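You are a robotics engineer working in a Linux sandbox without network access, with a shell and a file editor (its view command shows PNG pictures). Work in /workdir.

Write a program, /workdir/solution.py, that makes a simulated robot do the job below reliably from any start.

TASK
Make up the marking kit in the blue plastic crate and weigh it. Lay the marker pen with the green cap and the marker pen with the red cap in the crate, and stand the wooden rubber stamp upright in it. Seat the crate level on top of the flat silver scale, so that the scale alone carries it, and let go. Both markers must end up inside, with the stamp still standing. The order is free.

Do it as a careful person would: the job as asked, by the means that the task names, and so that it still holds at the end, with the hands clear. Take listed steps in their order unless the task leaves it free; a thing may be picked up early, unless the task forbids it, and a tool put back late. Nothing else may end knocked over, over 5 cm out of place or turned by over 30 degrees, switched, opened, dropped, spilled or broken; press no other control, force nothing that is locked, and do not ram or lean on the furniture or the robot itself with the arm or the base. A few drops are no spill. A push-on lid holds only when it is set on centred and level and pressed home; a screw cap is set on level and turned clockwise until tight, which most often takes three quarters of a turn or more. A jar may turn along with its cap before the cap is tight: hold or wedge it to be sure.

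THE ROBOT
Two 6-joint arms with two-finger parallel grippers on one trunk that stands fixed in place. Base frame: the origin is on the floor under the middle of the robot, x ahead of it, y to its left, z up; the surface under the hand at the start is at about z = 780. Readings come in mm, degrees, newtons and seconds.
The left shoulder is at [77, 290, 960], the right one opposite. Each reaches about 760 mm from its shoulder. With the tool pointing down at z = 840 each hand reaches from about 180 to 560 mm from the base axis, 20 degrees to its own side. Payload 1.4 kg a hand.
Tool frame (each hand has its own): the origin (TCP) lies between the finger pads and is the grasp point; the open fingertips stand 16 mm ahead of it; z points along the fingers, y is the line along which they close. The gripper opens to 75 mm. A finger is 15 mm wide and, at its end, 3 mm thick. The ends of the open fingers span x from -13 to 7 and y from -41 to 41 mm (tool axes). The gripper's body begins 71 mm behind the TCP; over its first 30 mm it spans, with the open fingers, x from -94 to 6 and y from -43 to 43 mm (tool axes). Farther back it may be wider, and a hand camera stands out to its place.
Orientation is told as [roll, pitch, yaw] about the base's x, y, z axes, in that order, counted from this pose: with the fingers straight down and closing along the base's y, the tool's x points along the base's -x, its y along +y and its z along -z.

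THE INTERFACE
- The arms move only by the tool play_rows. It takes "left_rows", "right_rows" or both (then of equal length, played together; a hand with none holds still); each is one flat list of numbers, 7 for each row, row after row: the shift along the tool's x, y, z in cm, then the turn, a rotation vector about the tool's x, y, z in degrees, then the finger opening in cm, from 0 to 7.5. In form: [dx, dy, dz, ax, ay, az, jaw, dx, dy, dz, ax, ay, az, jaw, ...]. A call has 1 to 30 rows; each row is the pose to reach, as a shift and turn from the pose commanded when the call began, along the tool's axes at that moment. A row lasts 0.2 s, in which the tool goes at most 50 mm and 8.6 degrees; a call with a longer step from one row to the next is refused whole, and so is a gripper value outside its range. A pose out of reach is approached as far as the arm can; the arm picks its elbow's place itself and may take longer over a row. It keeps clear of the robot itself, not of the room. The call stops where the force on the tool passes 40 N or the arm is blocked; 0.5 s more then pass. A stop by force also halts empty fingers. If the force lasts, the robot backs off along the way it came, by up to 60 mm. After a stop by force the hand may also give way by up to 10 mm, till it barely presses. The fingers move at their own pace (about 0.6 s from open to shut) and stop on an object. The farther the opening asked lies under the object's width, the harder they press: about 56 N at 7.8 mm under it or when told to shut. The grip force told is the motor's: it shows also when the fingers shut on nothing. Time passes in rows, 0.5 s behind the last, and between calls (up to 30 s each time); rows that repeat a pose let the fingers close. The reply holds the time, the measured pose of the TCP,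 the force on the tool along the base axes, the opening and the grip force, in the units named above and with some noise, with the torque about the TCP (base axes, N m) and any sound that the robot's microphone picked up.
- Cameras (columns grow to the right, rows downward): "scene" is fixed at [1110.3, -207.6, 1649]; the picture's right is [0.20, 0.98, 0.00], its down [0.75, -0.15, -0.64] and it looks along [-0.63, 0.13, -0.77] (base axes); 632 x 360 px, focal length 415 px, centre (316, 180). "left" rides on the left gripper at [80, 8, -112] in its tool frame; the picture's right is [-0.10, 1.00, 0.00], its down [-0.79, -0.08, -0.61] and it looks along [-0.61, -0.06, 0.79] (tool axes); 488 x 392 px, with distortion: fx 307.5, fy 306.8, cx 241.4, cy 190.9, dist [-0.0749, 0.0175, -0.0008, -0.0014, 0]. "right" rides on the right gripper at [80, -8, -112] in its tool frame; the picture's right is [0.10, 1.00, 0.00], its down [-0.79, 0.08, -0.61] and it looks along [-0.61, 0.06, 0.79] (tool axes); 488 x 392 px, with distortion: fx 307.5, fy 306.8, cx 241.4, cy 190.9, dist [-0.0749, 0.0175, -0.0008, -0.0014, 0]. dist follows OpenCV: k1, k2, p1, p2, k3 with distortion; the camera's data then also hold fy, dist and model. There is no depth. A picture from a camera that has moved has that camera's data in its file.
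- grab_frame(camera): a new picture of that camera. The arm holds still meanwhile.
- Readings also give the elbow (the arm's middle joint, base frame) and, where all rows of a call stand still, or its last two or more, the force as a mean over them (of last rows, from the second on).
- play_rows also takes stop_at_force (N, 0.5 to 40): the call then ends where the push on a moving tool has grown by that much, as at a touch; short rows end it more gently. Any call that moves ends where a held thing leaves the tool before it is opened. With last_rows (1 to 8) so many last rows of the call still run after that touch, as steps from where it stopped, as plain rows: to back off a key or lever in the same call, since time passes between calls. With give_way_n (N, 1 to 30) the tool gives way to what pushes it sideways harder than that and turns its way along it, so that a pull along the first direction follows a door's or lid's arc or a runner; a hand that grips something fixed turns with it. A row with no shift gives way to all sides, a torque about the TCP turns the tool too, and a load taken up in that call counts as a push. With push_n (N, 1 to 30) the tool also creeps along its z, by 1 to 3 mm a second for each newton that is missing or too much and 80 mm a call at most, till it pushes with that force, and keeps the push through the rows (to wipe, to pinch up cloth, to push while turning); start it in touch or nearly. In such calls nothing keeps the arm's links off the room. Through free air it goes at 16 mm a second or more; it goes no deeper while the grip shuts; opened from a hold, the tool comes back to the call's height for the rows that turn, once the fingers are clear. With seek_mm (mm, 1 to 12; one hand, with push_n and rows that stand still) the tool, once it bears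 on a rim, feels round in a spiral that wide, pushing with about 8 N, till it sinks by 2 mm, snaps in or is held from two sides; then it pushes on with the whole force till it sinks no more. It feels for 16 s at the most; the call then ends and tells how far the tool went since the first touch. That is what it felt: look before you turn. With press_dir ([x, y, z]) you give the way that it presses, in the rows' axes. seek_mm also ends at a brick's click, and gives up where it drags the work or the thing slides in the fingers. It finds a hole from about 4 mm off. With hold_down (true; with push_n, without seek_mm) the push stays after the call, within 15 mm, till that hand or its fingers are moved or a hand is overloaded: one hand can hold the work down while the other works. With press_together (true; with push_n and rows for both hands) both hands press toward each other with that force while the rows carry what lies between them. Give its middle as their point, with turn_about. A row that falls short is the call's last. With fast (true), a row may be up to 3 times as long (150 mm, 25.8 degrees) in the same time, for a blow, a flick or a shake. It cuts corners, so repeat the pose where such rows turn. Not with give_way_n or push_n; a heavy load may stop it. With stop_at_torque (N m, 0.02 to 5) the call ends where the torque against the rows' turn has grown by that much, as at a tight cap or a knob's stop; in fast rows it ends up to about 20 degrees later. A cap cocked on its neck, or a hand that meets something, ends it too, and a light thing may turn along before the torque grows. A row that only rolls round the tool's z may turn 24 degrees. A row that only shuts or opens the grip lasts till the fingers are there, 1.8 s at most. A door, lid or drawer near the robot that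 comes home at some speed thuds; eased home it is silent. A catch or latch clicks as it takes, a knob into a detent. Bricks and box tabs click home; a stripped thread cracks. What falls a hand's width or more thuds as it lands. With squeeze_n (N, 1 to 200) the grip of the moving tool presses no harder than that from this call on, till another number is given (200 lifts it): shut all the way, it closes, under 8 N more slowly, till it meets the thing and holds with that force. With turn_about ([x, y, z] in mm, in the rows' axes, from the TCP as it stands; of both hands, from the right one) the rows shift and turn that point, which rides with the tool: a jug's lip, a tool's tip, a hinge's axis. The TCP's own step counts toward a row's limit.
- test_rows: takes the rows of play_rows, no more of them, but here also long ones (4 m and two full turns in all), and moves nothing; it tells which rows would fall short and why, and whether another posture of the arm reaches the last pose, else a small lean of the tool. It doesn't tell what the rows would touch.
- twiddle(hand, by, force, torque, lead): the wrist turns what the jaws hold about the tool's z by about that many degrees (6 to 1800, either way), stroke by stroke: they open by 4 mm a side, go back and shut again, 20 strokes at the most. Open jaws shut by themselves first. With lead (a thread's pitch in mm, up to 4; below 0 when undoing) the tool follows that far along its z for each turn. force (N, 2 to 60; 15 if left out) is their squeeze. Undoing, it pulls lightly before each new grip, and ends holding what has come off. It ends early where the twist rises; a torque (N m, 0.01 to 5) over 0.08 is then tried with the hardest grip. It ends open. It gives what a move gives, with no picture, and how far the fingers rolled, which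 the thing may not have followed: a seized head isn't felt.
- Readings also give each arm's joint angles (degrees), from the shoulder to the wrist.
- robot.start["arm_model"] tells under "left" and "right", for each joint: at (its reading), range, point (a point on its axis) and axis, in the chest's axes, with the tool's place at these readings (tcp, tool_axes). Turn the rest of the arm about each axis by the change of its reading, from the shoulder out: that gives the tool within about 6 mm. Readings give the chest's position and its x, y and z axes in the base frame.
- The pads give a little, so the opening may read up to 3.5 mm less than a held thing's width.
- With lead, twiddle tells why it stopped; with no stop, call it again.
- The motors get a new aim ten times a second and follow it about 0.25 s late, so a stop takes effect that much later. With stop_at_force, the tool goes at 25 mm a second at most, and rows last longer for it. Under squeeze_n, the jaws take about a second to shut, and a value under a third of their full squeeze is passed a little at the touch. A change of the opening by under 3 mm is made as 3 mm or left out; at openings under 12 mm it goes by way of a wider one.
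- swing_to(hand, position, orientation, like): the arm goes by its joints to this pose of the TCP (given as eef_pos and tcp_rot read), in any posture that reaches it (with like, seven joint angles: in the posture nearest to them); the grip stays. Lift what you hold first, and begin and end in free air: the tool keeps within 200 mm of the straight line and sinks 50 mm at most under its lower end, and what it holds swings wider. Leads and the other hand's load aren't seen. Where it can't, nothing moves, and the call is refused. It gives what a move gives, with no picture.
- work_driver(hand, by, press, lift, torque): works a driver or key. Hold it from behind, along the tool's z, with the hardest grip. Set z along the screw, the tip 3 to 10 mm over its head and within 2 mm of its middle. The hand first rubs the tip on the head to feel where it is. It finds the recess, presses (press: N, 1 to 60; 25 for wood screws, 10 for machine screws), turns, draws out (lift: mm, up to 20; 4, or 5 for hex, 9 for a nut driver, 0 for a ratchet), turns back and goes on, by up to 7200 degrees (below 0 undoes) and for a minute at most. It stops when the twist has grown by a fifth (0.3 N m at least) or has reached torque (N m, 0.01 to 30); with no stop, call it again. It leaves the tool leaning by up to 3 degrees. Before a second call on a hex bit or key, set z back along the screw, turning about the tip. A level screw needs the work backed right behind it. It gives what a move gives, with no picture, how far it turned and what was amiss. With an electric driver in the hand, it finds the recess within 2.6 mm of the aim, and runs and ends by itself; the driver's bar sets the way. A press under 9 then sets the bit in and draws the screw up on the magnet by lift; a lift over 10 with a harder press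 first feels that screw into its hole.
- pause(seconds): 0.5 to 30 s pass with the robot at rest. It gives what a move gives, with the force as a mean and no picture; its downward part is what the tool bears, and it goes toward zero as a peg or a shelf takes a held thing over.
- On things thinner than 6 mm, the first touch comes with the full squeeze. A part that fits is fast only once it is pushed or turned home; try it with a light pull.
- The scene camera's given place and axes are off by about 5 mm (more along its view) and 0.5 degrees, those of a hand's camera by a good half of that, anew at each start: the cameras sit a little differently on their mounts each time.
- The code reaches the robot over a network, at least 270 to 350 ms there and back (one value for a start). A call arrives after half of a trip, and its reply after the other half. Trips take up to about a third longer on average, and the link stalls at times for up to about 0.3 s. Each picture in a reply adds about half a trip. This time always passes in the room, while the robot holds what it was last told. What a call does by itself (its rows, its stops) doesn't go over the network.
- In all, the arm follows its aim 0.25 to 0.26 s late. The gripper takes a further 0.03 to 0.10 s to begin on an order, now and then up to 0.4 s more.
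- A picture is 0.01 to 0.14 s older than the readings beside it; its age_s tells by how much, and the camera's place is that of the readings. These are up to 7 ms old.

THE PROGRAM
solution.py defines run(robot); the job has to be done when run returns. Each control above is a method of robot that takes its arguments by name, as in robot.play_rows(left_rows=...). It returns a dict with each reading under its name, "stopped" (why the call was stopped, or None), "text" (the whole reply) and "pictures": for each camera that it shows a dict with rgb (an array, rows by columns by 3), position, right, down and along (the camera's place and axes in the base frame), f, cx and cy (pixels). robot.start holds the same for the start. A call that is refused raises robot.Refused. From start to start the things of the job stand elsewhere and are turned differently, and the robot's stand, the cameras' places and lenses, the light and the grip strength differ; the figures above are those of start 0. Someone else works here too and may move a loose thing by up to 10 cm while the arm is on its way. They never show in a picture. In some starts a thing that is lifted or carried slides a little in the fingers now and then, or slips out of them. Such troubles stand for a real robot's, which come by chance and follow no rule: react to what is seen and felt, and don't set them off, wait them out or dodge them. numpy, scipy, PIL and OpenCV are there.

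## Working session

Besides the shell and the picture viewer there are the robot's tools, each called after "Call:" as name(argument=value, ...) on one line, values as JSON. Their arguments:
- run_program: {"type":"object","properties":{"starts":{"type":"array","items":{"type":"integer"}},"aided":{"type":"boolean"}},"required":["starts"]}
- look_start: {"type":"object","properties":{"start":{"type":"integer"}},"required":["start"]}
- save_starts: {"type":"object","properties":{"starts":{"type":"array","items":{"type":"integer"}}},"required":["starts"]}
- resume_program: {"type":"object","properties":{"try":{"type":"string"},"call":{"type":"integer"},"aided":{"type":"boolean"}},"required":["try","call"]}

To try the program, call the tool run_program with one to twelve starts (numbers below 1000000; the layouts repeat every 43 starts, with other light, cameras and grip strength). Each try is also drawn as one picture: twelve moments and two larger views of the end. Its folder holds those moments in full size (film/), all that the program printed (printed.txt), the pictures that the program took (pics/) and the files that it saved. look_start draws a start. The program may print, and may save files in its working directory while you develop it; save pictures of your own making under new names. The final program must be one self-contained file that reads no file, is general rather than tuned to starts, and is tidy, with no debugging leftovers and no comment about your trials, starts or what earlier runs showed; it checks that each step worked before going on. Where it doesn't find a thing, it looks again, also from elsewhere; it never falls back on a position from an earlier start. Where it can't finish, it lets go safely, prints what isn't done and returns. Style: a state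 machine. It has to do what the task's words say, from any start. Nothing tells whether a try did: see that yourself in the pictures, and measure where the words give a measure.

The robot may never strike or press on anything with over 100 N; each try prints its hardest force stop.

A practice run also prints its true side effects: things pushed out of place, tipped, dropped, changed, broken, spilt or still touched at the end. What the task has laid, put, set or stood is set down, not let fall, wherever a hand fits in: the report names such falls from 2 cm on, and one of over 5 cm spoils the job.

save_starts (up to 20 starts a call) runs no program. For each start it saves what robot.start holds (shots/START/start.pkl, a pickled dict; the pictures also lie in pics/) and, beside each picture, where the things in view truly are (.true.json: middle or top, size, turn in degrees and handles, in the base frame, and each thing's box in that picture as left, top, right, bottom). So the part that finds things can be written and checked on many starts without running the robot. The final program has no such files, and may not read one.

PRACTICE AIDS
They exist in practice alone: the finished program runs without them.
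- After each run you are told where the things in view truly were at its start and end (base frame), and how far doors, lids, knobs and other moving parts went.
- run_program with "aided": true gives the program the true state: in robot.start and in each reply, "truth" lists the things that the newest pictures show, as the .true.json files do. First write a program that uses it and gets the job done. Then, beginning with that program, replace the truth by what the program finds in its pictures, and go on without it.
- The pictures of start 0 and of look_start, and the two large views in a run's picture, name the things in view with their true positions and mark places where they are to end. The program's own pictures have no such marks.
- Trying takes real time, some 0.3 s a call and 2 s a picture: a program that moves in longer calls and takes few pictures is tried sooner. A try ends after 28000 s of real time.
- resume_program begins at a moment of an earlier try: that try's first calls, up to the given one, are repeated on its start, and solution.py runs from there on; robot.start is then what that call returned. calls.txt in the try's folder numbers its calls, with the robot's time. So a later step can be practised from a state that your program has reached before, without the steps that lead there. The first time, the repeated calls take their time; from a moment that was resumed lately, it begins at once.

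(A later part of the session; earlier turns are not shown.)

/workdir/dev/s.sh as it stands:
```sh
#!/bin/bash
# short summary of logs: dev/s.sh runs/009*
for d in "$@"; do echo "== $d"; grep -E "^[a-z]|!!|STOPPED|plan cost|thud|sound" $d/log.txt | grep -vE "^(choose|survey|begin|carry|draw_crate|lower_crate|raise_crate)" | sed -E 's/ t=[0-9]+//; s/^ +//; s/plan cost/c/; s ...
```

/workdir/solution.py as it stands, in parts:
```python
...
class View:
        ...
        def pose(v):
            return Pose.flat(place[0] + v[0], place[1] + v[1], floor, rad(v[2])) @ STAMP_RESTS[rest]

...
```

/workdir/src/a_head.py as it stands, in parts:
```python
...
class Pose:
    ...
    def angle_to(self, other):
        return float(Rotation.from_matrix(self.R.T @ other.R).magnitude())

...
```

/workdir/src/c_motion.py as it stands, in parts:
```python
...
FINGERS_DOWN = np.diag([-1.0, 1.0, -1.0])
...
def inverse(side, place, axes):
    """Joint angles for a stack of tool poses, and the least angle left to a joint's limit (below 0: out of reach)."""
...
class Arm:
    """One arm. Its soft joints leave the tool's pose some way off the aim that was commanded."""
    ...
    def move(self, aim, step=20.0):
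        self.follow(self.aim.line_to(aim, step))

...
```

```bash
cd /workdir; cat src/e_job.py; cat dev/hook.py
```

```text
# ---------------------------------------------------------------- the job

ROBOT_PLATE = Box(Pose(np.array([60.0, 0.0, 865.0])), np.array([110.0, 440.0, 30.0]))
PARKED = {side: Pose(*forward(side, rad([40 * sign, -25, 105, 75, 90, 0]))[:2]) for side, sign in SIDES.items()}
CRATE_SPOTS = grid(np.arange(-140, 61, 20), np.arange(-100, 101, 20), [CRATE_FLOOR])
BEST_SPOTS = {'green': (0, -55), 'red': (-100, -15), 'stamp': (-10, 55)}
EASY = 4.5
MOST_TRIES, MOST_SETBACKS, MOST_STEPS = 7, 14, 150


def backed(tool, distance):
    return tool @ Pose(-distance * UP)


class Job:
    """The state machine: each state is a method that returns the next state."""

    def __init__(self, robot):
        self.robot = robot
        self.arms = {side: Arm(robot, side) for side in SIDES}
        self.things = [Thing('green'), Thing('red'), Thing('stamp')]
        self.stand = self.scale = self.goal = None
        self.parcels = []
        self.near_edge, self.left_edge = np.inf, -np.inf
        self.side = self.arm = self.thing = self.plan = self.hold = None
        self.into_crate = self.to_scale = self.checked = False
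        self.setbacks = self.crate_grips = 0

    def run(self):
        state = self.begin
        for _ in range(MOST_STEPS):
            try:
                state = state()
            except (Setback, self.robot.Refused) as trouble:
                print(f'Setback in {state.__name__}: {trouble}')
                self.setbacks += 1
                state = self.recover if self.setbacks < MOST_SETBACKS else self.finish
            if state is None:
                return
        self.finish()

    # ---- what is known

    @property
    def crate(self):
        return crate_pose(self.stand, self.scale)

    @property
    def seated(self):
        return (self.stand is not None and self.scale is not None and abs(self.stand[3]) < rad(3)
                and support_margin(self.scale, self.stand[:2]) > 45 and parcel_gap(self.stand[None], self.parcels)[0] > 4)

    @property
    def waiting(self):
        return [thing for thing in self.things if not thing.packed and thing.tries < MOST_TRIES]

    def over_crate(self, place):
        return bool((np.abs(self.crate.to_local(place)[:2]) < CRATE_HALF - CRATE_WALL).all())

    def floor_at(self, place):
        if self.over_crate(place):
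            return self.crate.to_base([*self.crate.to_local(place)[:2], CRATE_FLOOR])[2]
        return TABLE + SCALE_HEIGHT * (self.scale is not None and support_margin(self.scale, place[:2]) > 0)

    def fixtures(self):
        """The robot's plate, the scale, the parcels, and the part of the bench that is not known to be clear."""
        boxes = [ROBOT_PLATE] + self.parcels
        if self.scale is not None:
            boxes.append(Box.standing(self.scale, SCALE_HALF, SCALE_HEIGHT))
        if np.isfinite(self.left_edge):
            boxes += [Box.standing(Pose.flat(760, self.left_edge + beyond + 200, TABLE), [250, 200], height)
                      for beyond, height in ((75, 105), (200, 230))]
        return boxes

    def obstacles(self, without=None):
        walls = crate_walls(self.crate) if self.stand is not None else []
        return self.fixtures() + walls + [t.box() for t in self.things if t.pose is not None and t is not without]

    def side_for(self, place):
        return 'left' if place[1] > np.clip(self.stand[1], -60, 60) else 'right'

    # ---- looking

    def overview(self, reply=None):
        """A picture of the scene camera, with what the arms cover marked as unseen."""
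        view = View((reply or self.robot.grab_frame(camera='scene'))['pictures']['scene'])
        for side, arm in self.arms.items():
            view.hide(*body_balls(side, arm.joints, arm.width, arm.load))
        return view

    def find_crate(self, view, held_lean=None):
        """Bring the crate's stand up to date. Returns how far it lies from the one known before."""
        stand = fit_crate(view, self.scale, held_lean or 0.0, self.stand)
        if stand is not None and held_lean is None and (lean := resting_lean(stand, self.scale)):
            stand = fit_crate(view, self.scale, lean, stand)
        if stand is None:
            raise Setback('the crate is not in sight')
        change = np.inf if self.stand is None else np.linalg.norm((stand - self.stand)[:3] * [1, 1, 200])
        self.stand = stand
        for thing in self.things:
            if thing.in_crate is not None:
                thing.pose = self.crate @ thing.in_crate
        return change

    def find_scale(self, view):
        """Bring the scale and the parcel beside it up to date; if the crate should cover it, it has to show clearly."""
        crate = Box.standing(self.crate, CRATE_HALF, CRATE_HEIGHT)
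        covered = self.scale is not None and crate.distance(self.scale.p + 30 * UP) < 70
        middle = np.array([620.0, -270, TABLE]) if self.scale is None else self.scale.p - [0, 150 * covered, 0]
        scale, score = fit_plate(view, SCALE_HALF, TABLE + SCALE_HEIGHT, middle, 270 if self.scale is None else 160, crate)
        if score > (0.48 if covered else 0.36):
            self.scale = scale
            label, score = fit_plate(view, LABEL_HALF, TABLE + PARCEL_HEIGHT, scale.p + [100, -250, 0], 150, crate, bright=True)
            if score > 0.3:
                self.parcels = [Box.standing(label, PARCEL_HALF, PARCEL_HEIGHT)]

    def spot(self, thing, view):
        """A thing's pose in a picture, on whatever carries it there: (pose or None, score)."""
        def fit(floor):
            if thing.is_pen:
                return fit_pen(view, thing.name, floor)
            upright = fit_stamp(view, floor)
            if upright[1] > 0.75:
                return upright
            lying = max((fit_stamp(view, floor, rest) for rest in STAMP_RESTS if rest != 'upright'), key=lambda f: f[1])
            return lying if lying[1] > max(upright[1] + 0.06, 0.62) else upright

        pose, score = fit(TABLE)
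        if pose is not None and self.floor_at(pose.p) > TABLE:
            pose, score = fit(self.floor_at(pose.p))
        return (pose, score) if score > 0.25 else (None, 0.0)

    def record(self, thing, pose, score):
        thing.pose, thing.sure = pose, score > thing.sure_score
        inside = thing.sure and self.over_crate(pose.p)
        thing.in_crate = self.crate.inverse() @ pose if inside else None
        if thing.sure and not inside:
            self.near_edge = min(self.near_edge, pose.p[0])
            if pose.p[0] > 470:
                self.left_edge = max(self.left_edge, (thing.balls(pose)[:, 1] + 9).max())

    def look_at(self, point):
        """A hand camera's picture of a point, or None if no hand can take one."""
        side = self.side_for(point)
        choice = plan_look(side, point, self.obstacles(), crate_walls(self.crate))
        if not np.isfinite(choice.cost):
            return None
        arm = self.take_turn(side)
        arm.reach(choice.tool, self.obstacles())
        return arm.look()

    # ---- moving

    def park(self, arm):
        if np.linalg.norm(arm.pose.p - PARKED[arm.side].p) > 60:
            arm.reach(PARKED[arm.side], self.obstacles())
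            arm.settle_at(PARKED[arm.side])

    def take_turn(self, side):
        """Clear the other arm away and give the work to this one."""
        self.park(self.arms[OTHER[side]])
        self.arm = self.arms[side]
        return self.arm

    def spots_for(self, side, thing, into_crate):
        """Places to set a thing down, in the crate or on the bench near the arm, and their costs."""
        if into_crate:
            return self.crate.to_base(CRATE_SPOTS), ((CRATE_SPOTS[:, :2] - BEST_SPOTS[thing.name]) ** 2).sum(-1) / 90 ** 2
        across = self.stand[1] + SIDES[side] * np.arange(240, 421, 30)
        spots = grid(max(self.near_edge + 50, 400) + np.arange(0, 121, 30), across, [TABLE])
        return spots, ((np.linalg.norm((spots - shoulder(side))[:, :2], axis=1) - 380) / 110) ** 2

    def options(self, thing):
        """Ways to move a thing, as (choice, side, into the crate): straight in, or first to a handier place."""
        near = self.side_for(thing.pose.p)
        awkward = np.linalg.norm((thing.pose.p - shoulder(near))[:2]) > 540 or not thing.upright or self.to_scale
        ways = [(near, True, 0), (OTHER[near], True, 1)] + [(near, False, EASY)] * bool(awkward and thing.tries < 4)
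        for side, into_crate, extra in ways:
            choice = plan_transfer(side, thing, *self.spots_for(side, thing, into_crate), self.obstacles(thing))
            choice.cost += extra
            yield choice, side, into_crate

    def close_in(self, arm, thing, tool, distances):
        """Near a tool pose by stages, keeping it true to the thing as the hand's camera sees it.

        Returns the corrected pose, or None if the thing is not where it was planned for.
        """
        planned = thing.pose
        for distance in distances:
            if distance < HOVER:
                arm.nudge(backed(tool, distance))
            view = arm.look()
            seen, score = self.spot(thing, view)
            if seen is None:
                thing.sure = False
                return None
            if thing.is_pen:
                spin = wrap(seen.yaw - planned.yaw)
                seen = Pose(seen.p, turn('z', spin) @ planned.R)
            elif seen.R[:, 2] @ planned.R[:, 2] > 0.95:
                seen = Pose(seen.to_base(UP * KNOB_HEIGHT) - KNOB_HEIGHT * planned.R[:, 2], planned.R)
            if np.linalg.norm(seen.p - thing.pose.p) > 45 or seen.angle_to(thing.pose) > rad(20):
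                self.record(thing, seen, score)
                return None
            tool, planned = seen @ planned.inverse() @ tool, seen
        thing.pose = planned
        return tool

    # ---- states: getting to know the bench

    def begin(self):
        self.find_crate(self.overview(self.robot.start))
        self.near_edge, self.left_edge = self.stand[0] - 170, self.stand[1] + 230
        return self.survey

    def survey(self):
        for arm in self.arms.values():
            self.park(arm)
        view = self.overview()
        self.find_crate(view)
        self.find_scale(view)
        for thing in self.things:
            if thing.in_crate is None:
                pose, score = self.spot(thing, view)
                if score > thing.sure_score or not thing.sure:
                    self.record(thing, pose, score)
        return self.choose

    def search(self):
        """Look for the thing with the hand cameras: where it seemed to be, then round the crate and in it."""
        thing = self.thing
        first = -1 if thing.name == 'green' else 1
        beside = [(x, sign * y, 0) for sign in (first, -first) for x, y in ((-150, 260), (50, 260), (-60, 400))]
        points = list(self.crate.to_base(beside[:3] + [(-70, 0, 0), (80, 0, 0)] + beside[3:] + [(-270, 0, 0)]))
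        for point in ([thing.pose.p] if thing.pose is not None else []) + points:
            view = self.look_at(point)
            pose, score = self.spot(thing, view) if view else (None, 0.0)
            if score > thing.sure_score:
                self.record(thing, pose, score)
                return self.choose
        thing.tries += 2
        raise Setback(f'{thing.title} is not to be found')

    def search_scale(self):
        for point in self.crate.to_base([(0, -320, 0), (-100, -380, 0), (80, -380, 0)]):
            view = self.look_at(point)
            if view:
                self.find_scale(view)
            if self.scale is not None:
                return self.choose
        raise Setback('the scale is not to be found')

    def choose(self):
        """Decide what comes next: a search, a thing to move, or the crate."""
        if self.scale is None:
            return self.search_scale
        waiting = self.waiting
        for self.thing in waiting:
            if not self.thing.sure:
                return self.search
        if not waiting:
            if self.seated or self.crate_grips >= MOST_TRIES:
                return self.finish if self.checked else self.check_kit
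            self.to_scale, self.goal = True, seat_for_crate(self.scale, self.parcels, self.stand[2])
            return self.grip_crate
        loads = [(self.side_for(thing.pose.p), thing) for thing in waiting]
        if overreach(self.stand, loads) > 35 and self.crate_grips < 2 and not self.to_scale:
            self.goal = stand_within_reach(self.stand, loads, self.fixtures() + [t.box() for t in waiting], self.near_edge)
            if overreach(self.goal, loads) < overreach(self.stand, loads) - 20:
                return self.grip_crate
        return self.choose_thing

    def choose_thing(self):
        """Take the first thing that is easy to move, else the least hard one."""
        self.plan, self.thing, self.checked = Choice(), self.waiting[0], False
        for thing, (choice, side, into_crate) in ((t, option) for t in self.waiting for option in self.options(t)):
            if choice.cost < self.plan.cost:
                self.plan, self.thing, self.side, self.into_crate = choice, thing, side, into_crate
            if choice.cost < EASY:
                break
        self.thing.tries += 1
        return self.pick if np.isfinite(self.plan.cost) else self.rake

    # ---- states: the markers and the stamp

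    def rake(self):
        """Draw a marker that no grasp reaches toward the arm with the shut fingers."""
        thing = self.thing
        side = self.side_for(thing.pose.p)
        choice, pull = plan_rake(side, thing, self.obstacles(thing), self.near_edge) if thing.is_pen else (Choice(), None)
        if pull is None:
            raise Setback(f'{thing.title} is out of reach')
        arm = self.take_turn(side)
        arm.set_jaw(0.0, squeeze_n=20)
        arm.reach(choice.tool.shifted(45 * UP), self.obstacles())
        arm.nudge(choice.tool, 8)
        arm.move(arm.aim.shifted(pull), 6)
        arm.move(arm.pose.shifted(55 * UP))
        thing.sure = False
        return self.survey

    def pick(self):
        thing, grasp = self.thing, self.plan
        arm = self.take_turn(self.side)
        arm.set_jaw(thing.jaw)
        arm.reach(backed(grasp.tool, HOVER), self.obstacles())
        tool = self.close_in(arm, thing, grasp.tool, (HOVER, 32))
        if tool is None:
            return self.choose
        arm.nudge(backed(tool, 17), 8)
        arm.nudge(tool.shifted(-thing.is_pen * (2 + thing.tries) * UP), 6)
        arm.set_jaw(0.0, squeeze_n=thing.squeeze)
        if not thing.fits(arm.width):
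            raise Setback(f'the fingers did not get {thing.title} ({arm.width:.0f} mm)')
        held = arm.pose @ grasp.tool.inverse() @ grasp.thing
        if thing.is_pen:
            held.p[2] = thing.pose.p[2]
        self.hold = arm.pose.inverse() @ held
        arm.load = thing.balls(self.hold)
        thing.pose = thing.in_crate = None
        thing.sure = False
        arm.move(backed(arm.pose, 45).shifted(10 * UP), 10)
        return self.carry

    def carry(self):
        """Bring the held thing over its place, with a last look at the crate before the hand goes in."""
        arm, thing = self.arm, self.thing
        self.plan = plan_set_down(arm.side, thing, self.hold, *self.spots_for(arm.side, thing, self.into_crate), self.obstacles())
        if not np.isfinite(self.plan.cost):
            raise Setback(f'there is no room to set down {thing.title}')
        way = arm.way_to(self.plan.tool.shifted(thing.retreat(self.plan.tool.R)), self.obstacles())
        outside = [i for i, pose in enumerate(way) if pose.p[2] > TABLE + CRATE_HEIGHT + 60] if self.into_crate else []
        if outside:
            arm.follow(way[:outside[-1] + 1])
            way = way[outside[-1] + 1:]
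            if self.find_crate(self.overview()) > 15:
                return self.carry
        arm.follow(way)
        if not thing.fits(arm.width):
            raise Setback(f'{thing.title} has slipped')
        return self.set_down

    def set_down(self):
        arm, thing, tool = self.arm, self.thing, self.plan.tool
        arm.nudge(tool.shifted(14 * UP), 10)
        arm.nudge(tool.shifted(-2 * (not thing.is_pen) * UP), 4)
        arm.load = NO_LOAD
        arm.set_jaw(thing.jaw - 8)
        arm.move(arm.pose.shifted(thing.retreat(tool.R)), 10)
        pose, score = self.spot(thing, arm.look())
        self.record(thing, pose if pose is not None else self.plan.thing, score)
        return self.survey

    # ---- states: the crate

    def grip_crate(self):
        """Pinch the crate's right wall."""
        self.crate_grips += 1
        self.checked = False
        arm = self.take_turn('right')
        grip = plan_crate_grip('right', self.stand, self.goal, self.scale, self.fixtures())
        if not np.isfinite(grip.cost):
            raise Setback('the crate is out of reach')
        tool = self.crate @ grip.tool
        arm.set_jaw(WIDE_OPEN)
        arm.reach(tool.shifted(wall_retreat(tool.R) + 10 * self.crate.R[:, 1]), self.obstacles())
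        if self.find_crate(self.overview()) > 15:
            return self.survey
        rim = self.crate @ Pose(np.array([grip.tool.p[0], -CRATE_HALF[1], CRATE_HEIGHT]))
        seen, score = fit_rim(arm.look(), rim)
        if score > 0.4:
            tool = seen @ rim.inverse() @ tool
        for share in (0.7, 0.25, 0):
            arm.nudge(tool.shifted(share * wall_retreat(tool.R)), 8)
        arm.set_jaw(0.0, squeeze_n=200)
        if not 5 < arm.width < 18:
            raise Setback(f'the fingers did not get the wall of the crate ({arm.width:.0f} mm)')
        self.find_crate(self.overview())
        self.hold = self.crate.inverse() @ arm.pose
        return self.raise_crate if self.to_scale else self.draw_crate

    def haul(self, stand, step):
        """Change the hand's aim by what the held crate lacks of a stand, and see where that has brought it."""
        arm, (_, _, yaw, lean) = self.arm, self.stand
        grip = crate_pose([*stand[:2], yaw, stand[3]], self.scale).to_base(self.hold.p)
        lack = grip - [*self.crate.to_base(self.hold.p)[:2], arm.pose.p[2]]
        twist = np.clip(0.7 * (stand[2] - yaw), -rad(4), rad(4)) * (arm.aim.angle_to(arm.pose) < rad(10))
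        spin = turn('z', yaw + twist) @ turn('x', lean - stand[3]) @ turn('z', -yaw)
        arm.move(Pose(arm.aim.p + lack, spin @ arm.aim.R), step)
        if not 5 < arm.width < 18:
            raise Setback('the crate has slipped')
        self.stand[3] = stand[3]
        self.find_crate(self.overview(), stand[3])
        return grip[2] - arm.pose.p[2]

    def raise_crate(self):
        """Tip the crate up till its right side is well above the scale."""
        for _ in range(4):
            if self.haul(drawn_stand(self.stand, self.goal, 0), 5) < 5:
                return self.draw_crate
        raise Setback('the crate does not come up')

    def draw_crate(self):
        for _ in range(9):
            way = np.linalg.norm((self.goal - self.stand)[:2])
            if way < 13:
                break
            stand = drawn_stand(self.stand, self.goal, min(0.8 + way / 400, 75 / way))
            stand[2:] = self.goal[2], stand[3] * self.to_scale
            self.haul(stand, 8)
        return self.lower_crate

    def lower_crate(self):
        arm = self.arm
        for lean in rad([3, 0, 0]) if self.to_scale else []:
            if self.haul(np.append((self.stand + 0.7 * (self.goal - self.stand))[:3], lean), 3) > -4 and not lean:
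                break
        arm.move(arm.pose, 6)
        arm.set_jaw(WIDE_OPEN)
        arm.move(arm.pose.shifted(wall_retreat(arm.pose.R)), 10)
        return self.survey

    # ---- states: the end

    def check_kit(self):
        """See that each thing is still in the seated crate as it should be."""
        views = [self.overview()]
        for thing in self.things:
            pose, score = max((self.spot(thing, view) for view in views), key=lambda fit: fit[1])
            if score < thing.sure_score and thing.pose is not None:
                views += filter(None, [self.look_at(thing.pose.p)])
                pose, score = self.spot(thing, views[-1])
            self.record(thing, pose, score)
        self.checked = True
        return self.survey

    def recover(self):
        """Let go of whatever is held, get the hands clear, and look again."""
        if self.stand is None:
            return self.begin
        if self.arm is not None:
            self.let_go(self.arm)
        return self.survey

    def let_go(self, arm):
        """Lower a held thing till it touches, open the fingers and draw back."""
        if len(arm.load) and self.thing.fits(arm.width):
            lowest = min(arm.pose.to_base(arm.load[:, :3])[:, 2] - arm.load[:, 3])
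            arm.play(arm.aim.line_to(arm.pose.shifted((self.floor_at(arm.pose.p) - lowest) * UP), 5), stop_at_force=20)
        arm.load = NO_LOAD
        arm.set_jaw(max(arm.jaw, PEN_JAW))
        if arm.pose.p[2] < TABLE + CRATE_HEIGHT + 25:
            arm.play(arm.aim.line_to(arm.pose.shifted(0.7 * wall_retreat(arm.pose.R)), 10))

    def finish(self):
        for arm in self.arms.values():
            try:
                if arm is self.arm and arm.jaw == 0:
                    self.let_go(arm)
                self.park(arm)
            except (Setback, self.robot.Refused) as trouble:
                print(f'The {arm.side} arm stays where it is: {trouble}')
        lacking = [f'{thing.title} is not {"lying" if thing.is_pen else "standing"} in the crate'
                   for thing in self.things if not thing.packed]
        lacking += [] if self.seated else ['the crate is not seated on the scale']
        print('Not done: ' + '; '.join(lacking) if lacking else 'Done: the kit is in the crate, and the crate on the scale.')


def run(robot):
    Job(robot).run()

# ======== dev hook
import time as _time
_T={};_DQ=False
_L=open('log.txt','w')
def _log(*a):
    print(*a,file=_L,flush=True)
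def _f(v,n=0):return '['+' '.join('%.*f'%(n,x) for x in np.ravel(v))+']'
def _truth(r):
    for t in r.get('truth') or []:
        k={'plastic crate':'crate','kitchen scale':'scale','rubber stamp':'stamp'}.get(t['name'],t['name'])
        if k=='marker pen':
            c=np.array(t['centre']);known=[n for n in('red','green') if n in _T]
            pens=[u for u in r['truth'] if u['name']=='marker pen']
            if len(known)<2:k='red' if c[1]>0 else 'green'
            elif len(pens)==2:
                o=np.array([u for u in pens if u is not t][0]['centre']);P=_T.get('_p') or {n:np.array(_T[n]['centre']) for n in known}
                d=lambda a,b:np.sqrt(np.linalg.norm(a-b))
                k='red' if d(c,P['red'])+d(o,P['green'])<d(c,P['green'])+d(o,P['red']) else 'green'
            else:
                k=min(known,key=lambda n:np.linalg.norm(c-_T[n]['centre']))
                if _T.get('_held') in known and np.linalg.norm(c-_T[k]['centre'])>15:k=_T['_held']
        _T[k]=t
    if 'red' in _T and 'green' in _T:_T['_p']={n:np.array(_T[n]['centre']) for n in('red','green')}
class _Robot:
    def __init__(s,r):s.r=r;s.start=r.start;s.Refused=r.Refused;s.n=0;s.last=r.start;s.pics=0;s.t=0;_truth(r.start)
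    def __getattr__(s,k):
        def f(**kw):
            r=getattr(s.r,k)(**kw);s.n+=1;s.last=r;s.t=r.get('clock',s.t);_truth(r)
            if k=='grab_frame':s.pics+=1;_log('   #%d pic %s'%(s.n,kw['camera']))
            if r.get('stopped'):_log('   #%d STOPPED'%s.n,r['stopped'])
            if 'sound' in r.get('text','') or 'thud' in r.get('text',''):_log('   #%d'%s.n,[l for l in r['text'].split('\n') if 'sound' in l or 'thud' in l])
            return r
        return f
def _wrap_state(name):
    g=getattr(Job,name)
    def f(self):
        _log('%s #%d t=%.0f'%(name,self.robot.n,self.robot.t),self.thing.name if self.thing and name in('pick','search','rake') else '')
        if name=='pick':
            _T['_held']=self.thing.name
            _log('   plan cost %.1f tilt %.0f into=%s tool'%(self.plan.cost,np.degrees(np.arccos(-self.plan.tool.R[2,2])),self.into_crate),_f(self.plan.tool.p),self.side[0])
        if name=='set_down':_log('   plan cost %.1f tilt %.0f'%(self.plan.cost,np.degrees(np.arccos(-self.plan.tool.R[2,2]))),'at',_f(self.crate.to_local(self.plan.thing.p)))
        if name=='grip_crate':_log('   goal',_f(self.goal*[1,1,57.3,57.3]))
        try:return g(self)
        except Exception as e:_log('   !!',repr(e));raise
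    f.__name__=name;setattr(Job,name,f)
for _n in 'begin survey search search_scale choose choose_thing rake pick carry set_down grip_crate raise_crate draw_crate lower_crate check_kit recover finish'.split():_wrap_state(_n)
_spot=Job.spot
def _spot2(self,thing,view):
    pose,score=_spot(self,thing,view);t=_T.get(thing.name);o='   spot %s %.2f'%(thing.name,score)
    if pose is not None:
        o+=' '+_f(pose.p)+' yaw %.0f up %.1f'%(np.degrees(pose.yaw),pose.R[2,2])
        if t:o+=' err '+_f(pose.p[:2]-t['centre'][:2])+' %.0f'%np.degrees(wrap(pose.yaw-rad(t['yaw']),np.pi))
    if t:o+=' | true %s tilt %s'%(_f(t['centre']),t.get('tilt'))
    _log(o);return pose,score
Job.spot=_spot2
_fc=Job.find_crate
def _fc2(self,view,*a):
    c=_fc(self,view,*a);t=_T.get('crate');o='   crate '+_f(self.stand*[1,1,57.3,57.3],1)
    if t:o+=' err '+_f(self.crate.to_base([0,0,85])-t['centre'])+' %.1f'%np.degrees(wrap(self.stand[2]-rad(t['yaw']),np.pi))+' tilt %s'%t.get('tilt')
    if self.arm is not None and len(self.arm.load) and self.thing.name in _T:
        t=_T[self.thing.name];h=self.hold.p if self.thing.is_pen else self.hold.to_base(UP*39)
        o+='\n   held: model '+_f(h)+' true '+_f(self.arm.pose.to_local(t['centre']))+' tilt %s'%t.get('tilt')
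    if a and 'scale' in _T:o+=' scale '+_f(_T['scale']['centre'][:2])+(' stamp %s'%_T['stamp'].get('tilt') if 'stamp' in _T else '')
    _log(o);return c
Job.find_crate=_fc2
def _logged(name,fmt):
    g=globals()[name]
    def f(*a,**k):
        r=g(*a,**k);_log('   '+name,fmt(r,a));return r
    globals()[name]=f
_logged('fit_rim',lambda r,a:_f((a[1].inverse()@r[0]).p,1)+' %.1f %.2f'%(np.degrees((a[1].inverse()@r[0]).yaw),r[1]))
_logged('fit_plate',lambda r,a:_f(r[0].p)+' %.0f %.2f'%(np.degrees(r[0].yaw),r[1])+(' true '+_f(_T['scale']['centre']) if 'scale' in _T and a[1] is SCALE_HALF else ''))
_logged('plan_crate_grip',lambda r,a:'%.1f '%r.cost+_f(r.tool.p)+' tilt %.0f'%np.degrees(np.arccos(-r.tool.R[2,2])))
_play=Arm.play
def _play2(self,poses,*a,**k):
    r=_play(self,poses,*a,**k);g=poses[-1];l=self.robot.last
    _log('   #%d %s n=%d at'%(self.robot.n,self.side[0],len(poses)),_f(self.pose.p),'off',_f(self.pose.p-g.p),_f(Rotation.from_matrix(self.pose.R@g.R.T).as_rotvec(degrees=True)),*(['dq',_f(np.degrees(self.joints-inverse(self.side,g.p,g.R)[0]),1)] if _DQ else []),'F',_f(l[self.side+'_ft_force']),'w %.1f'%self.width)
    return r
Arm.play=_play2
_nudge=Arm.nudge
def _nudge2(self,goal,*a):
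    _nudge(self,goal,*a);_log('      nudge miss',_f(self.pose.p-goal.p,1))
Arm.nudge=_nudge2
def run(robot):
    job=Job(_Robot(robot));job.run()
    print('calls',job.robot.n,'pics',job.robot.pics,'clock',job.robot.t,'setbacks',job.setbacks)
```

```bash
cd /workdir; dev/s.sh runs/012*; ls runs/012_start2 runs/012_start2/film | head -40
```

```text
== runs/012_start0
search #5 stamp;grip_crate #7 ;pick #28 green;c 0.5 tilt 0  [370 -315 796] r;pick #33 green;c 0.5 tilt 0  [375 -385 796] r;set_down #45 ;c 0.5 tilt nan at [-21 -19 21];pick #54 red;c 2.8 tilt 17  [569 248 795] l;set_down #66 ;c 1.8 tilt 17 at [-120 -22 21];pick #75 stamp;c 2.4 tilt 30  [394 148 840] l;set_down #88 ;c 1.0 tilt 30 at [-0 60 12];grip_crate #97 ;check_kit #128 ;finish #130 ;

== runs/012_start12
grip_crate #5 ;pick #24 green;c 1.6 tilt 17  [393 -341 796] r;set_down #36 ;c 1.2 tilt 23 at [-21 -21 21];pick #45 stamp;c 2.0 tilt 31  [455 342 837] l;!! Setback('the fingers did not get the stamp (23 mm)');recover #53 ;pick #58 stamp;c 1.9 tilt 30  [456 340 837] l;set_down #70 ;c 1.2 tilt 30 at [39 39 12];pick #78 red;c 4.7 tilt 38  [686 283 793] l;pick #81 red;c 4.6 tilt 38  [694 283 793] l;set_down #93 ;c 2.1 tilt 38 at [-100 -60 21];grip_crate #102 ;check_kit #135 ;finish #141 ;

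== runs/012_start17
pick #5 green;c 0.5 tilt 8  [323 -299 796] r;set_down #18 ;c 0.5 tilt 7 at [-23 -43 21];pick #27 red;c 2.1 tilt 0  [502 328 796] l;set_down #39 ;c 1.8 tilt nan at [-20 39 21];pick #47 stamp;c 3.8 tilt 19  [363 310 839] l;set_down #59 ;c 2.4 tilt 19 at [60 -20 12];grip_crate #67 ;check_kit #102 ;finish #108 ;

== runs/012_start18
search #5 stamp;pick #7 green;c 0.5 tilt 0  [299 -406 796] r;set_down #21 ;c 0.5 tilt 0 at [-20 -20 21];pick #30 red;c 2.7 tilt 24  [621 215 795] l;set_down #42 ;c 1.0 tilt 24 at [-119 -21 21];pick #51 stamp;c 1.0 tilt 21  [291 189 839] l;set_down #64 ;c 0.2 tilt 21 at [21 40 12];grip_crate #73 ;check_kit #104 ;finish #110 ;

== runs/012_start2
grip_crate #5 ;pick #24 green;c 2.2 tilt 38  [407 -180 793] r;set_down #36 ;c 1.1 tilt 37 at [-0 -40 21];pick #45 red;c 4.1 tilt 23  [596 418 795] l;set_down #57 ;c 0.9 tilt 24 at [-100 40 21];pick #65 stamp;c 5.2 tilt 30  [495 384 840] l;#75 STOPPED stopped in row 10 (left hand): the held thing left the tool; the commanded pose is now the measured one;#75 ['heard: thud'];!! Setback('the left arm was stopped: stopped in row 10 (left hand): the held thing left the tool; the commanded pose is now the measured one');recover #75 ;search #79 stamp;!! Setback('the stamp is not to be found');recover #102 ;search #107 stamp;!! Setback('the stamp is not to be found');recover #130 ;search #135 stamp;!! Setback('the stamp is not to be found');recover #158 ;grip_crate #163 ;check_kit #198 ;finish #200 ;

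== runs/012_start7
search #5 stamp;grip_crate #7 ;pick #28 green;c 0.7 tilt 15  [437 -326 795] r;set_down #40 ;c 0.5 tilt 15 at [-0 -20 21];pick #48 stamp;c 2.6 tilt 31  [437 155 840] l;set_down #61 ;c 1.4 tilt 31 at [40 40 12];rake #70 red;pick #80 red;c 13.3 tilt 31  [721 202 795] l;set_down #93 ;c 2.8 tilt 15 at [-100 -20 21];#94 STOPPED stopped in row 7 (left hand): the held thing left the tool; the commanded pose is now the measured one;!! Setback('the left arm was stopped: stopped in row 7 (left hand): the held thing left the tool; the commanded pose is now the measured one');recover #94 ;search #99 red;rake #112 red;!! Setback('the red marker is out of reach');recover #112 ;rake #117 red;!! Setback('the red marker is out of reach');recover #117 ;rake #119 red;!! Setback('the red marker is out of reach');recover #119 ;rake #121 red;!! Setback('the red marker is out of reach');recover #121 ;rake #123 red;!! Setback('the red marker is out of reach');recover #123 ;grip_crate #125 ;check_kit #160 ;finish #170 ;

runs/012_start2:
calls.txt
film
film.png
log.txt
pics
printed.txt
solution.py

runs/012_start2/film:
00_0s.png
01_37s.png
02_69s.png
03_118s.png
04_154s.png
05_237s.png
06_316s.png
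07_420s.png
08_429s.png
09_443s.png
10_451s.png
11_467s.png
```

```bash
cd /workdir; grep -n "" runs/012_start2/log.txt | sed -n 1,200p | cut -c1-170 | awk '/pick .*stamp/{f=1} f' | head -70
```

```text
137:pick #65 t=154 stamp
138:   plan cost 5.2 tilt 30 into=True tool [495 384 840] l
139:   #66 l n=2 at [215 430 1066] off [1 1 1] [0 -0 0] F [1 -0 -1] w 74.8
140:   #67 l n=17 at [475 415 903] off [-2 1 3] [1 0 -0] F [-6 -4 2] w 74.8
141:   #68 pic left
142:   spot stamp 0.91 [482 392 780] yaw -176 up 1.0 err [-4 4] 1 | true [486 388 819] tilt 0
143:   #69 l n=2 at [480 405 871] off [1 3 6] [1 -1 -0] F [1 1 3] w 74.8
144:      nudge miss [3.7 2.2 3.3]
145:   #70 pic left
146:   spot stamp 0.87 [483 391 780] yaw -177 up 1.0 err [-3 3] -0 | true [486 388 819] tilt 0
147:   #71 l n=3 at [480 394 854] off [1 2 6] [1 -1 -0] F [-1 -0 2] w 74.8
148:      nudge miss [-0.2 -0.4 -0.1]
149:   #72 l n=3 at [484 388 839] off [-0 3 5] [1 -0 0] F [-0 -1 1] w 74.8
150:      nudge miss [-1.2 0.6 -1.1]
151:   #73 l n=4 at [485 387 838] off [1 2 4] [1 -0 0] F [1 1 2] w 29.9
152:   #74 l n=6 at [471 404 877] off [-2 -2 -10] [-1 1 0] F [1 -0 -4] w 29.9
153:carry #74 t=175 
154:   #75 STOPPED stopped in row 10 (left hand): the held thing left the tool; the commanded pose is now the measured one
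155:   #75 ['heard: thud']
156:   #75 l n=44 at [454 374 1079] off [1 149 50] [69 5 -123] F [-1 0 -0] w 0.0
157:   !! Setback('the left arm was stopped: stopped in row 10 (left hand): the held thing left the tool; the commanded pose is now the measured one')
158:recover #75 t=179 
159:   #76 l n=2 at [454 374 1079] off [0 0 0] [0 0 0] F [-1 0 -0] w 50.2
160:survey #76 t=180 
161:   #77 l n=14 at [219 430 1068] off [5 1 4] [-0 -0 0] F [1 0 2] w 50.2
162:   #79 pic scene
163:   crate [473.6 190.2 0.2 0.0] err [5 -1 0] 1.2 tilt 0
164:   fit_plate [593 -105 780] 7 0.48 true [591 -108 789]
165:   fit_plate [729 -322 780] 0 0.47
166:   spot stamp 0.00 | true [914 476 802] tilt 108
167:choose #79 t=185 
168:search #79 t=185 stamp
169:   #80 l n=16 at [310 483 907] off [-1 -2 -0] [0 0 -1] F [-3 -5 -0] w 50.2
170:   #81 pic left
171:   spot stamp 0.00 | true [914 476 802] tilt 108
172:   #82 l n=8 at [464 462 964] off [-4 -1 1] [0 0 0] F [-4 -4 -1] w 50.2
173:   #83 pic left
174:   spot stamp 0.00 | true [914 476 802] tilt 108
175:   #84 l n=8 at [384 614 910] off [1 -1 3] [0 -1 -0] F [-2 -4 -1] w 50.2
176:   #85 pic left
177:   spot stamp 0.00 | true [914 476 802] tilt 108
178:   #86 l n=21 at [411 193 974] off [-1 -1 3] [-0 -0 -0] F [-7 -0 -2] w 50.2
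179:   #87 pic left
180:   spot stamp 0.00 | true [914 476 802] tilt 108
181:   #89 l n=32 at [494 202 963] off [-3 0 1] [-0 0 0] F [-4 3 -1] w 50.2
182:   #90 pic left
183:   spot stamp 0.00 | true [914 476 802] tilt 108
184:   #91 l n=24 at [216 432 1066] off [2 3 1] [1 -0 -0] F [3 0 3] w 50.2
185:   #93 r n=16 at [345 -109 909] off [3 -4 1] [-0 -1 0] F [1 -1 2] w 41.6
186:   #94 pic right
187:   spot stamp 0.00 | true [914 476 802] tilt 108
188:   #95 r n=9 at [533 -108 911] off [0 -1 3] [-0 -1 1] F [-8 -1 -2] w 41.6
189:   #96 pic right
190:   spot stamp 0.00 | true [914 476 802] tilt 108
191:   #97 r n=9 at [415 -251 904] off [2 -3 -3] [-1 0 -0] F [6 0 -1] w 41.6
192:   #98 pic right
193:   spot stamp 0.00 | true [914 476 802] tilt 108
194:   #99 r n=14 at [217 -430 1062] off [3 -1 -2] [0 0 0] F [0 0 -3] w 41.6
195:   #101 l n=30 at [167 175 968] off [-1 -2 1] [-1 0 1] F [-0 -1 2] w 50.2
196:   #102 pic left
197:   spot stamp 0.00 | true [914 476 802] tilt 108
198:   !! Setback('the stamp is not to be found')
199:recover #102 t=244 
200:   #103 l n=2 at [167 175 968] off [-1 -2 1] [-1 0 1] F [1 -1 1] w 50.2
```

View /workdir/runs/012_start2/film.png

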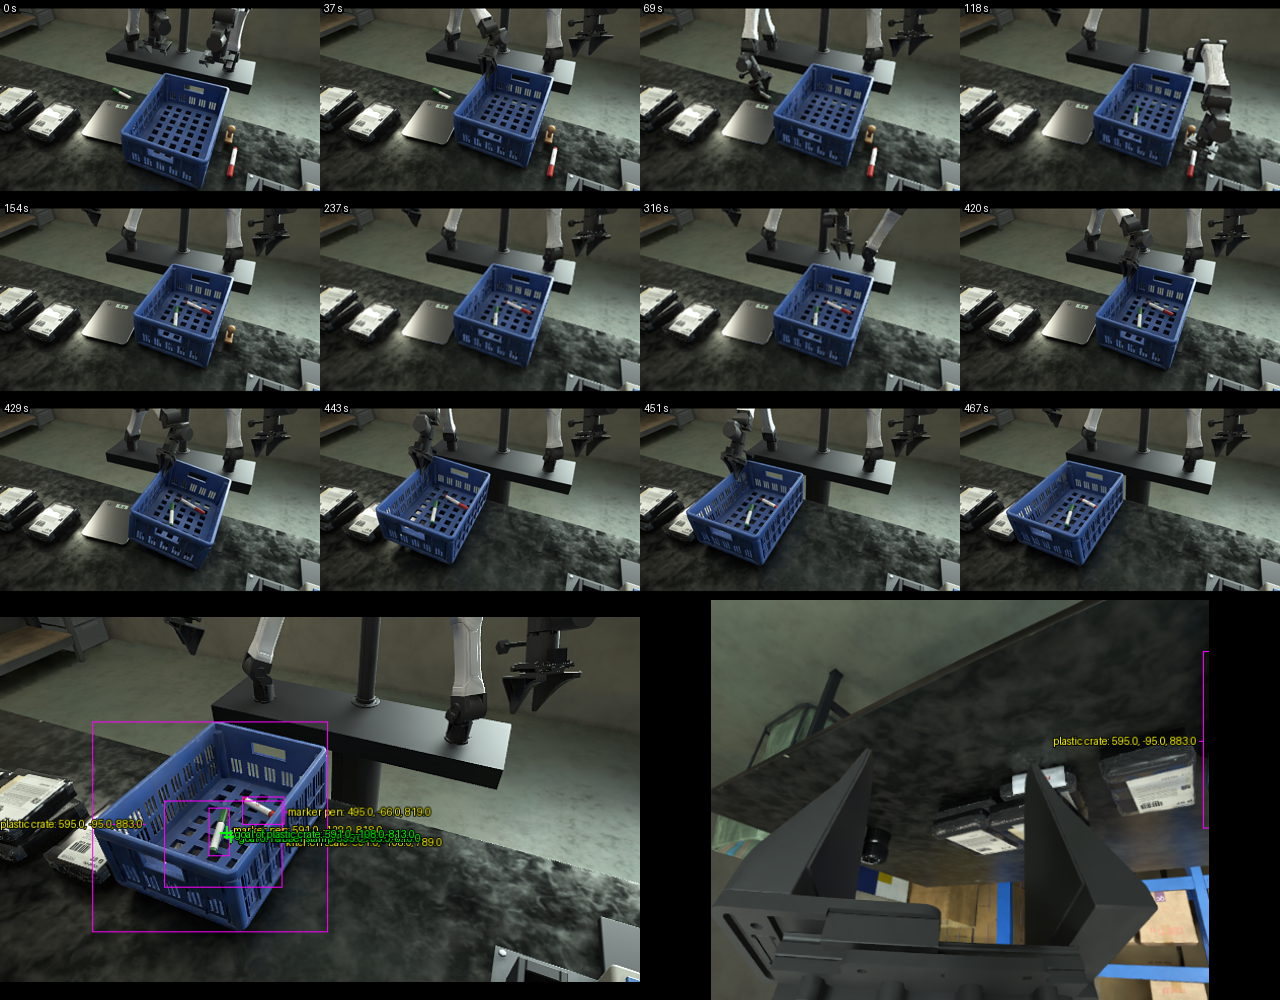

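```bash
cd /workdir; cat runs/012_start2/printed.txt | cut -c1-400; sed -n 72,78p runs/012_start2/calls.txt | cut -c1-300; awk '/^rake #70/{f=1} f' runs/012_start7/log.txt | head -75 | cut -c1-170
```

```text
Setback in carry: the left arm was stopped: stopped in row 10 (left hand): the held thing left the tool; the commanded pose is now the measured one
Setback in search: the stamp is not to be found
Setback in search: the stamp is not to be found
Setback in search: the stamp is not to be found
Not done: the stamp is not standing in the crate
calls 200 pics 66 clock 463.1 setbacks 4
72 169.5 s play_rows
73 172.8 s play_rows
74 175.0 s play_rows
75 178.8 s play_rows
76 180.4 s play_rows
77 184.1 s play_rows
78 185.2 s swing_to
rake #70 t=155 red
   #71 l n=4 at [215 430 1065] off [1 0 0] [0 -0 -0] F [1 0 0] w 0.0
   #73 l n=31 at [780 201 841] off [1 -4 5] [0 -1 -0] F [-10 -0 1] w 0.0
   #74 l n=7 at [783 204 806] off [4 -4 21] [0 -2 -0] F [-18 2 4] w 0.0
      nudge miss [3.7 -0.3 15.2]
   #75 l n=12 at [725 209 813] off [16 9 28] [-0 -5 1] F [6 1 0] w 0.0
   #76 l n=5 at [722 209 855] off [-3 0 -13] [0 1 0] F [0 0 -4] w 0.0
survey #76 t=180 
   #78 l n=38 at [213 431 1064] off [-1 2 -1] [0 -0 -0] F [1 0 3] w 0.0
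   #80 pic scene
   crate [519.4 -62.3 -0.5 0.0] err [9 3 0] -0.5 tilt 0
   fit_plate [662 -384 780] 15 0.50 true [648 -393 789]
   fit_plate [825 -604 780] 2 0.68
   spot red 0.87 [724 200 789] yaw -104 up 1.0 err [11 7] 3 | true [713 193 789] tilt 179
choose #80 t=190 
choose_thing #80 t=190 
pick #80 t=190 red
   plan cost 13.3 tilt 31 into=True tool [721 202 795] l
   #81 l n=2 at [213 430 1064] off [-1 1 -1] [-0 -0 -0] F [-1 -1 -2] w 50.4
   #82 l n=28 at [683 209 858] off [-2 1 3] [-0 0 0] F [-10 2 1] w 50.4
   #83 pic left
   spot red 0.88 [726 175 789] yaw -114 up 1.0 err [13 -18] -7 | true [713 193 789] tilt 179
   #84 l n=3 at [704 191 836] off [-6 10 17] [-0 -1 4] F [-9 2 1] w 50.4
      nudge miss [-4.0 8.2 13.8]
   #85 pic left
   spot red 0.87 [723 173 789] yaw -114 up 1.0 err [10 -20] -7 | true [713 193 789] tilt 179
   #86 l n=4 at [707 187 830] off [-11 18 38] [-1 -1 8] F [-8 2 1] w 50.4
      nudge miss [-4.9 8.2 20.6]
   #87 l n=8 at [713 181 822] off [-18 23 68] [-1 -2 10] F [-2 0 2] w 50.4
      nudge miss [-6.9 4.8 30.4]
   #88 l n=4 at [716 179 820] off [-15 21 66] [-1 -2 10] F [7 -1 -0] w 15.0
   #89 l n=13 at [668 200 914] off [-25 15 47] [-1 0 9] F [8 -1 -1] w 15.0
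carry #89 t=214 
   #91 l n=33 at [492 -9 1089] off [62 81 77] [16 -23 6] F [-1 1 -0] w 14.6
   #92 pic scene
   crate [519.5 -62.1 -0.5 0.0] err [10 3 0] -0.5 tilt 0
   held: model [-8 -12 27] true [11 15 22] tilt 101
   #93 l n=11 at [531 31 964] off [122 107 90] [14 -26 6] F [-10 4 -4] w 14.6
set_down #93 t=226 
   plan cost 2.8 tilt 15 at [-100 -20 21]
   #94 STOPPED stopped in row 7 (left hand): the held thing left the tool; the commanded pose is now the measured one
   #94 l n=21 at [512 12 923] off [225 194 170] [24 -44 11] F [4 -3 2] w 0.0
   !! Setback('the left arm was stopped: stopped in row 7 (left hand): the held thing left the tool; the commanded pose is now the measured one')
recover #94 t=229 
   #95 l n=2 at [523 5 932] off [11 -7 8] [-2 -3 -0] F [-0 -0 0] w 49.4
   #96 l n=6 at [536 -3 969] off [19 -10 -11] [-2 -5 -0] F [3 -2 -2] w 49.6
survey #96 t=232 
   #97 l n=25 at [209 431 1055] off [-5 2 -9] [0 1 0] F [-0 -1 -2] w 49.6
   #99 pic scene
   crate [517.0 -55.5 -0.5 0.0] err [9 3 0] -1.5 tilt 0
   fit_plate [662 -384 780] 15 0.49 true [648 -393 789]
   fit_plate [825 -604 780] 2 0.68
   spot red 0.00 | true [572 64 801] tilt 179
choose #99 t=239 
search #99 t=239 red
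   #100 l n=13 at [377 246 910] off [-0 3 2] [0 -1 -0] F [-2 0 1] w 49.6
   #101 pic left
   spot red 0.00 | true [572 64 801] tilt 179
   #102 l n=8 at [528 243 966] off [-1 1 2] [1 -1 0] F [-5 0 -2] w 49.6
   #103 pic left
   spot red 0.00 | true [572 64 801] tilt 179
   #105 l n=32 at [443 311 903] off [-0 -0 -4] [-0 0 0] F [5 -1 -2] w 49.6
   #106 pic left
   spot red 0.00 | true [572 64 801] tilt 179
   #107 l n=15 at [378 -5 1028] off [1 5 2] [-0 -0 0] F [-1 1 -0] w 49.6
   #108 pic left
   spot red 0.00 | true [572 64 801] tilt 179
   #109 l n=30 at [215 430 1066] off [1 1 2] [1 -0 -0] F [2 -0 2] w 49.6
   #111 r n=30 at [532 -69 965] off [1 0 6] [1 -0 -0] F [-9 -7 -3] w 41.8
   #112 pic right
   spot red 0.65 [600 93 789] yaw -2 up 1.0 err [28 29] -2 | true [572 64 801] tilt 179
choose #112 t=277 
choose_thing #112 t=277 
rake #112 t=277 red
   !! Setback('the red marker is out of reach')
```

```bash
cd /workdir; for d in runs/00[6-9]* runs/012*; do [ -f $d/log.txt ] && awk -v d=$d '/^pick/{n=$4} /^carry/{c=1} {if(/ w [0-9]/){w=$NF}} /^carry/{if(n!=""){printf "%s %s w=%s ", d,n,w}} /held:/{if(n!="")print $0, "w",w; n=""} /STOPPED/{print "STOP"; n=""}' $d/log.txt; done | sed 's/  */ /g' | sort -k2,2 | cut -c6-140; ls runs/012_start2/pics | sed -n 20,40p | tr '\n' ' '
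```

```text
007_start4 green w=16.6 runs/007_start4 stamp w=27.8 runs/007_start4 red w=15.6 runs/008_start4 green w=16.4 held: model [-2 0 6] true 
009_start0 green w=15.8 held: model [-2 -0 6] true [-3 -1 7] tilt 62 w 15.8
009_start10 green w=15.4 held: model [-3 -1 13] true [1 -2 13] tilt 14 w 15.4
009_start2 green w=15.9 runs/009_start2 green w=15.7 runs/009_start2 stamp w=29.9 held: model [-14 -0 16] true [-15 -4 26] tilt 15 w 29
009_start3 green w=15.8 held: model [-2 0 8] true [-10 2 -0] tilt 12 w 15.8
012_start0 green w=15.8 held: model [-2 -0 6] true [-2 1 7] tilt 126 w 15.8
012_start12 green w=15.8 held: model [-3 0 10] true [4 3 9] tilt 37 w 15.8
012_start17 green w=16.0 held: model [-2 -0 7] true [-6 3 10] tilt 58 w 16.0
012_start18 green w=15.9 held: model [-2 0 8] true [5 5 14] tilt 6 w 15.9
012_start2 green w=15.6 held: model [1 0 11] true [12 -5 7] tilt 30 w 15.6
012_start7 green w=15.8 held: model [-1 0 10] true [9 -5 13] tilt 54 w 15.8
008_start4 red w=16.6 held: model [-0 -1 11] true [16 -2 4] tilt 27 w 16.6
009_start0 red w=15.8 runs/009_start0 red w=15.8 runs/009_start0 stamp w=29.0 runs/009_start0 stamp w=29.5 runs/009_start0 red w=15.6 h
009_start10 red w=15.7 runs/009_start10 red w=15.7 runs/009_start10 red w=18.2 held: model [18 0 4] true [27 -6 6] tilt 57 w 18.2
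009_start2 red w=15.9 held: model [-0 -0 11] true [12 0 9] tilt 28 w 15.6
009_start3 red w=17.7 held: model [23 -4 14] true [37 4 5] tilt 58 w 17.4
012_start0 red w=17.2 held: model [19 -1 7] true [52 -2 2] tilt 65 w 17.0
012_start12 red w=15.5 held: model [-10 -1 29] true [-8 -12 28] tilt 71 w 15.5
012_start17 red w=15.8 held: model [-2 0 7] true [3 0 2] tilt 36 w 15.8
012_start18 red w=15.6 held: model [17 -0 2] true [19 -3 3] tilt 17 w 15.6
012_start2 red w=15.8 held: model [-0 -0 11] true [10 1 8] tilt 14 w 15.8
012_start7 red w=15.0 held: model [-8 -12 27] true [11 15 22] tilt 101 w 14.6
008_start4 stamp w=27.6 held: model [-14 -6 15] true [-11 -8 6] tilt 14 w 27.6
009_start10 stamp w=26.9 held: model [-6 -9 17] true [1 -7 2] tilt 25 w 26.9
009_start3 stamp w=29.1 held: model [-10 -3 17] true [-10 -8 24] tilt 3 w 29.1
012_start0 stamp w=29.9 held: model [-14 -0 16] true [-8 -15 35] tilt 8 w 29.9
012_start12 stamp w=27.4 held: model [8 -0 16] true [26 5 11] tilt 17 w 27.4
012_start17 stamp w=28.7 held: model [-7 6 18] true [-8 7 10] tilt 14 w 28.7
012_start18 stamp w=28.6 held: model [-10 -3 17] true [-16 -2 4] tilt 15 w 28.6
012_start2 stamp w=29.9 STOP
012_start7 stamp w=29.4 held: model [-14 -3 16] true [-10 -24 33] tilt 4 w 29.2
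029_scene.png 033_right.json 033_right.png 036_right.json 036_right.png 045_scene.json 045_scene.png 052_right.json 052_right.png 057_scene.json 057_scene.png 061_left.json 061_left.png 064_left.json 064_left.png 072_scene.json 072_scene.png 079_left.json 079_left.png 083_scene.json 083_scene.png 
```

```bash
cd /workdir
cat src/a_head.py src/c_motion.py > solution.py; cat >> solution.py <<'E'

def run(robot):
    a=Arm(robot,'left')
    class R:
        def __getattr__(s,k):
            def f(**kw):
                r=getattr(robot,k)(**kw);print(k,{x:r[x] for x in r if x not in('pictures','text') and not x.startswith(('right','chest')) and 'joint' not in x});print('TEXT',[l for l in r['text'].split('\n') if not l.startswith(('right_','left_','chest'))]);return r
            return f
    a.robot=R()
    start=a.aim
    g=Pose(np.array([560,250,1060.]),FINGERS_DOWN)
    for p in ([560,250,1040],[640,250,1060],[560,250,1040],[400,250,1040]):
        g=Pose(np.array(p,float),FINGERS_DOWN)
        print('slack',np.degrees(inverse('left',g.p,g.R)[1]))
        a.move(g);print('off',a.pose.p-g.p,np.degrees(a.pose.angle_to(g)))
E
```

```text
(no output)
```

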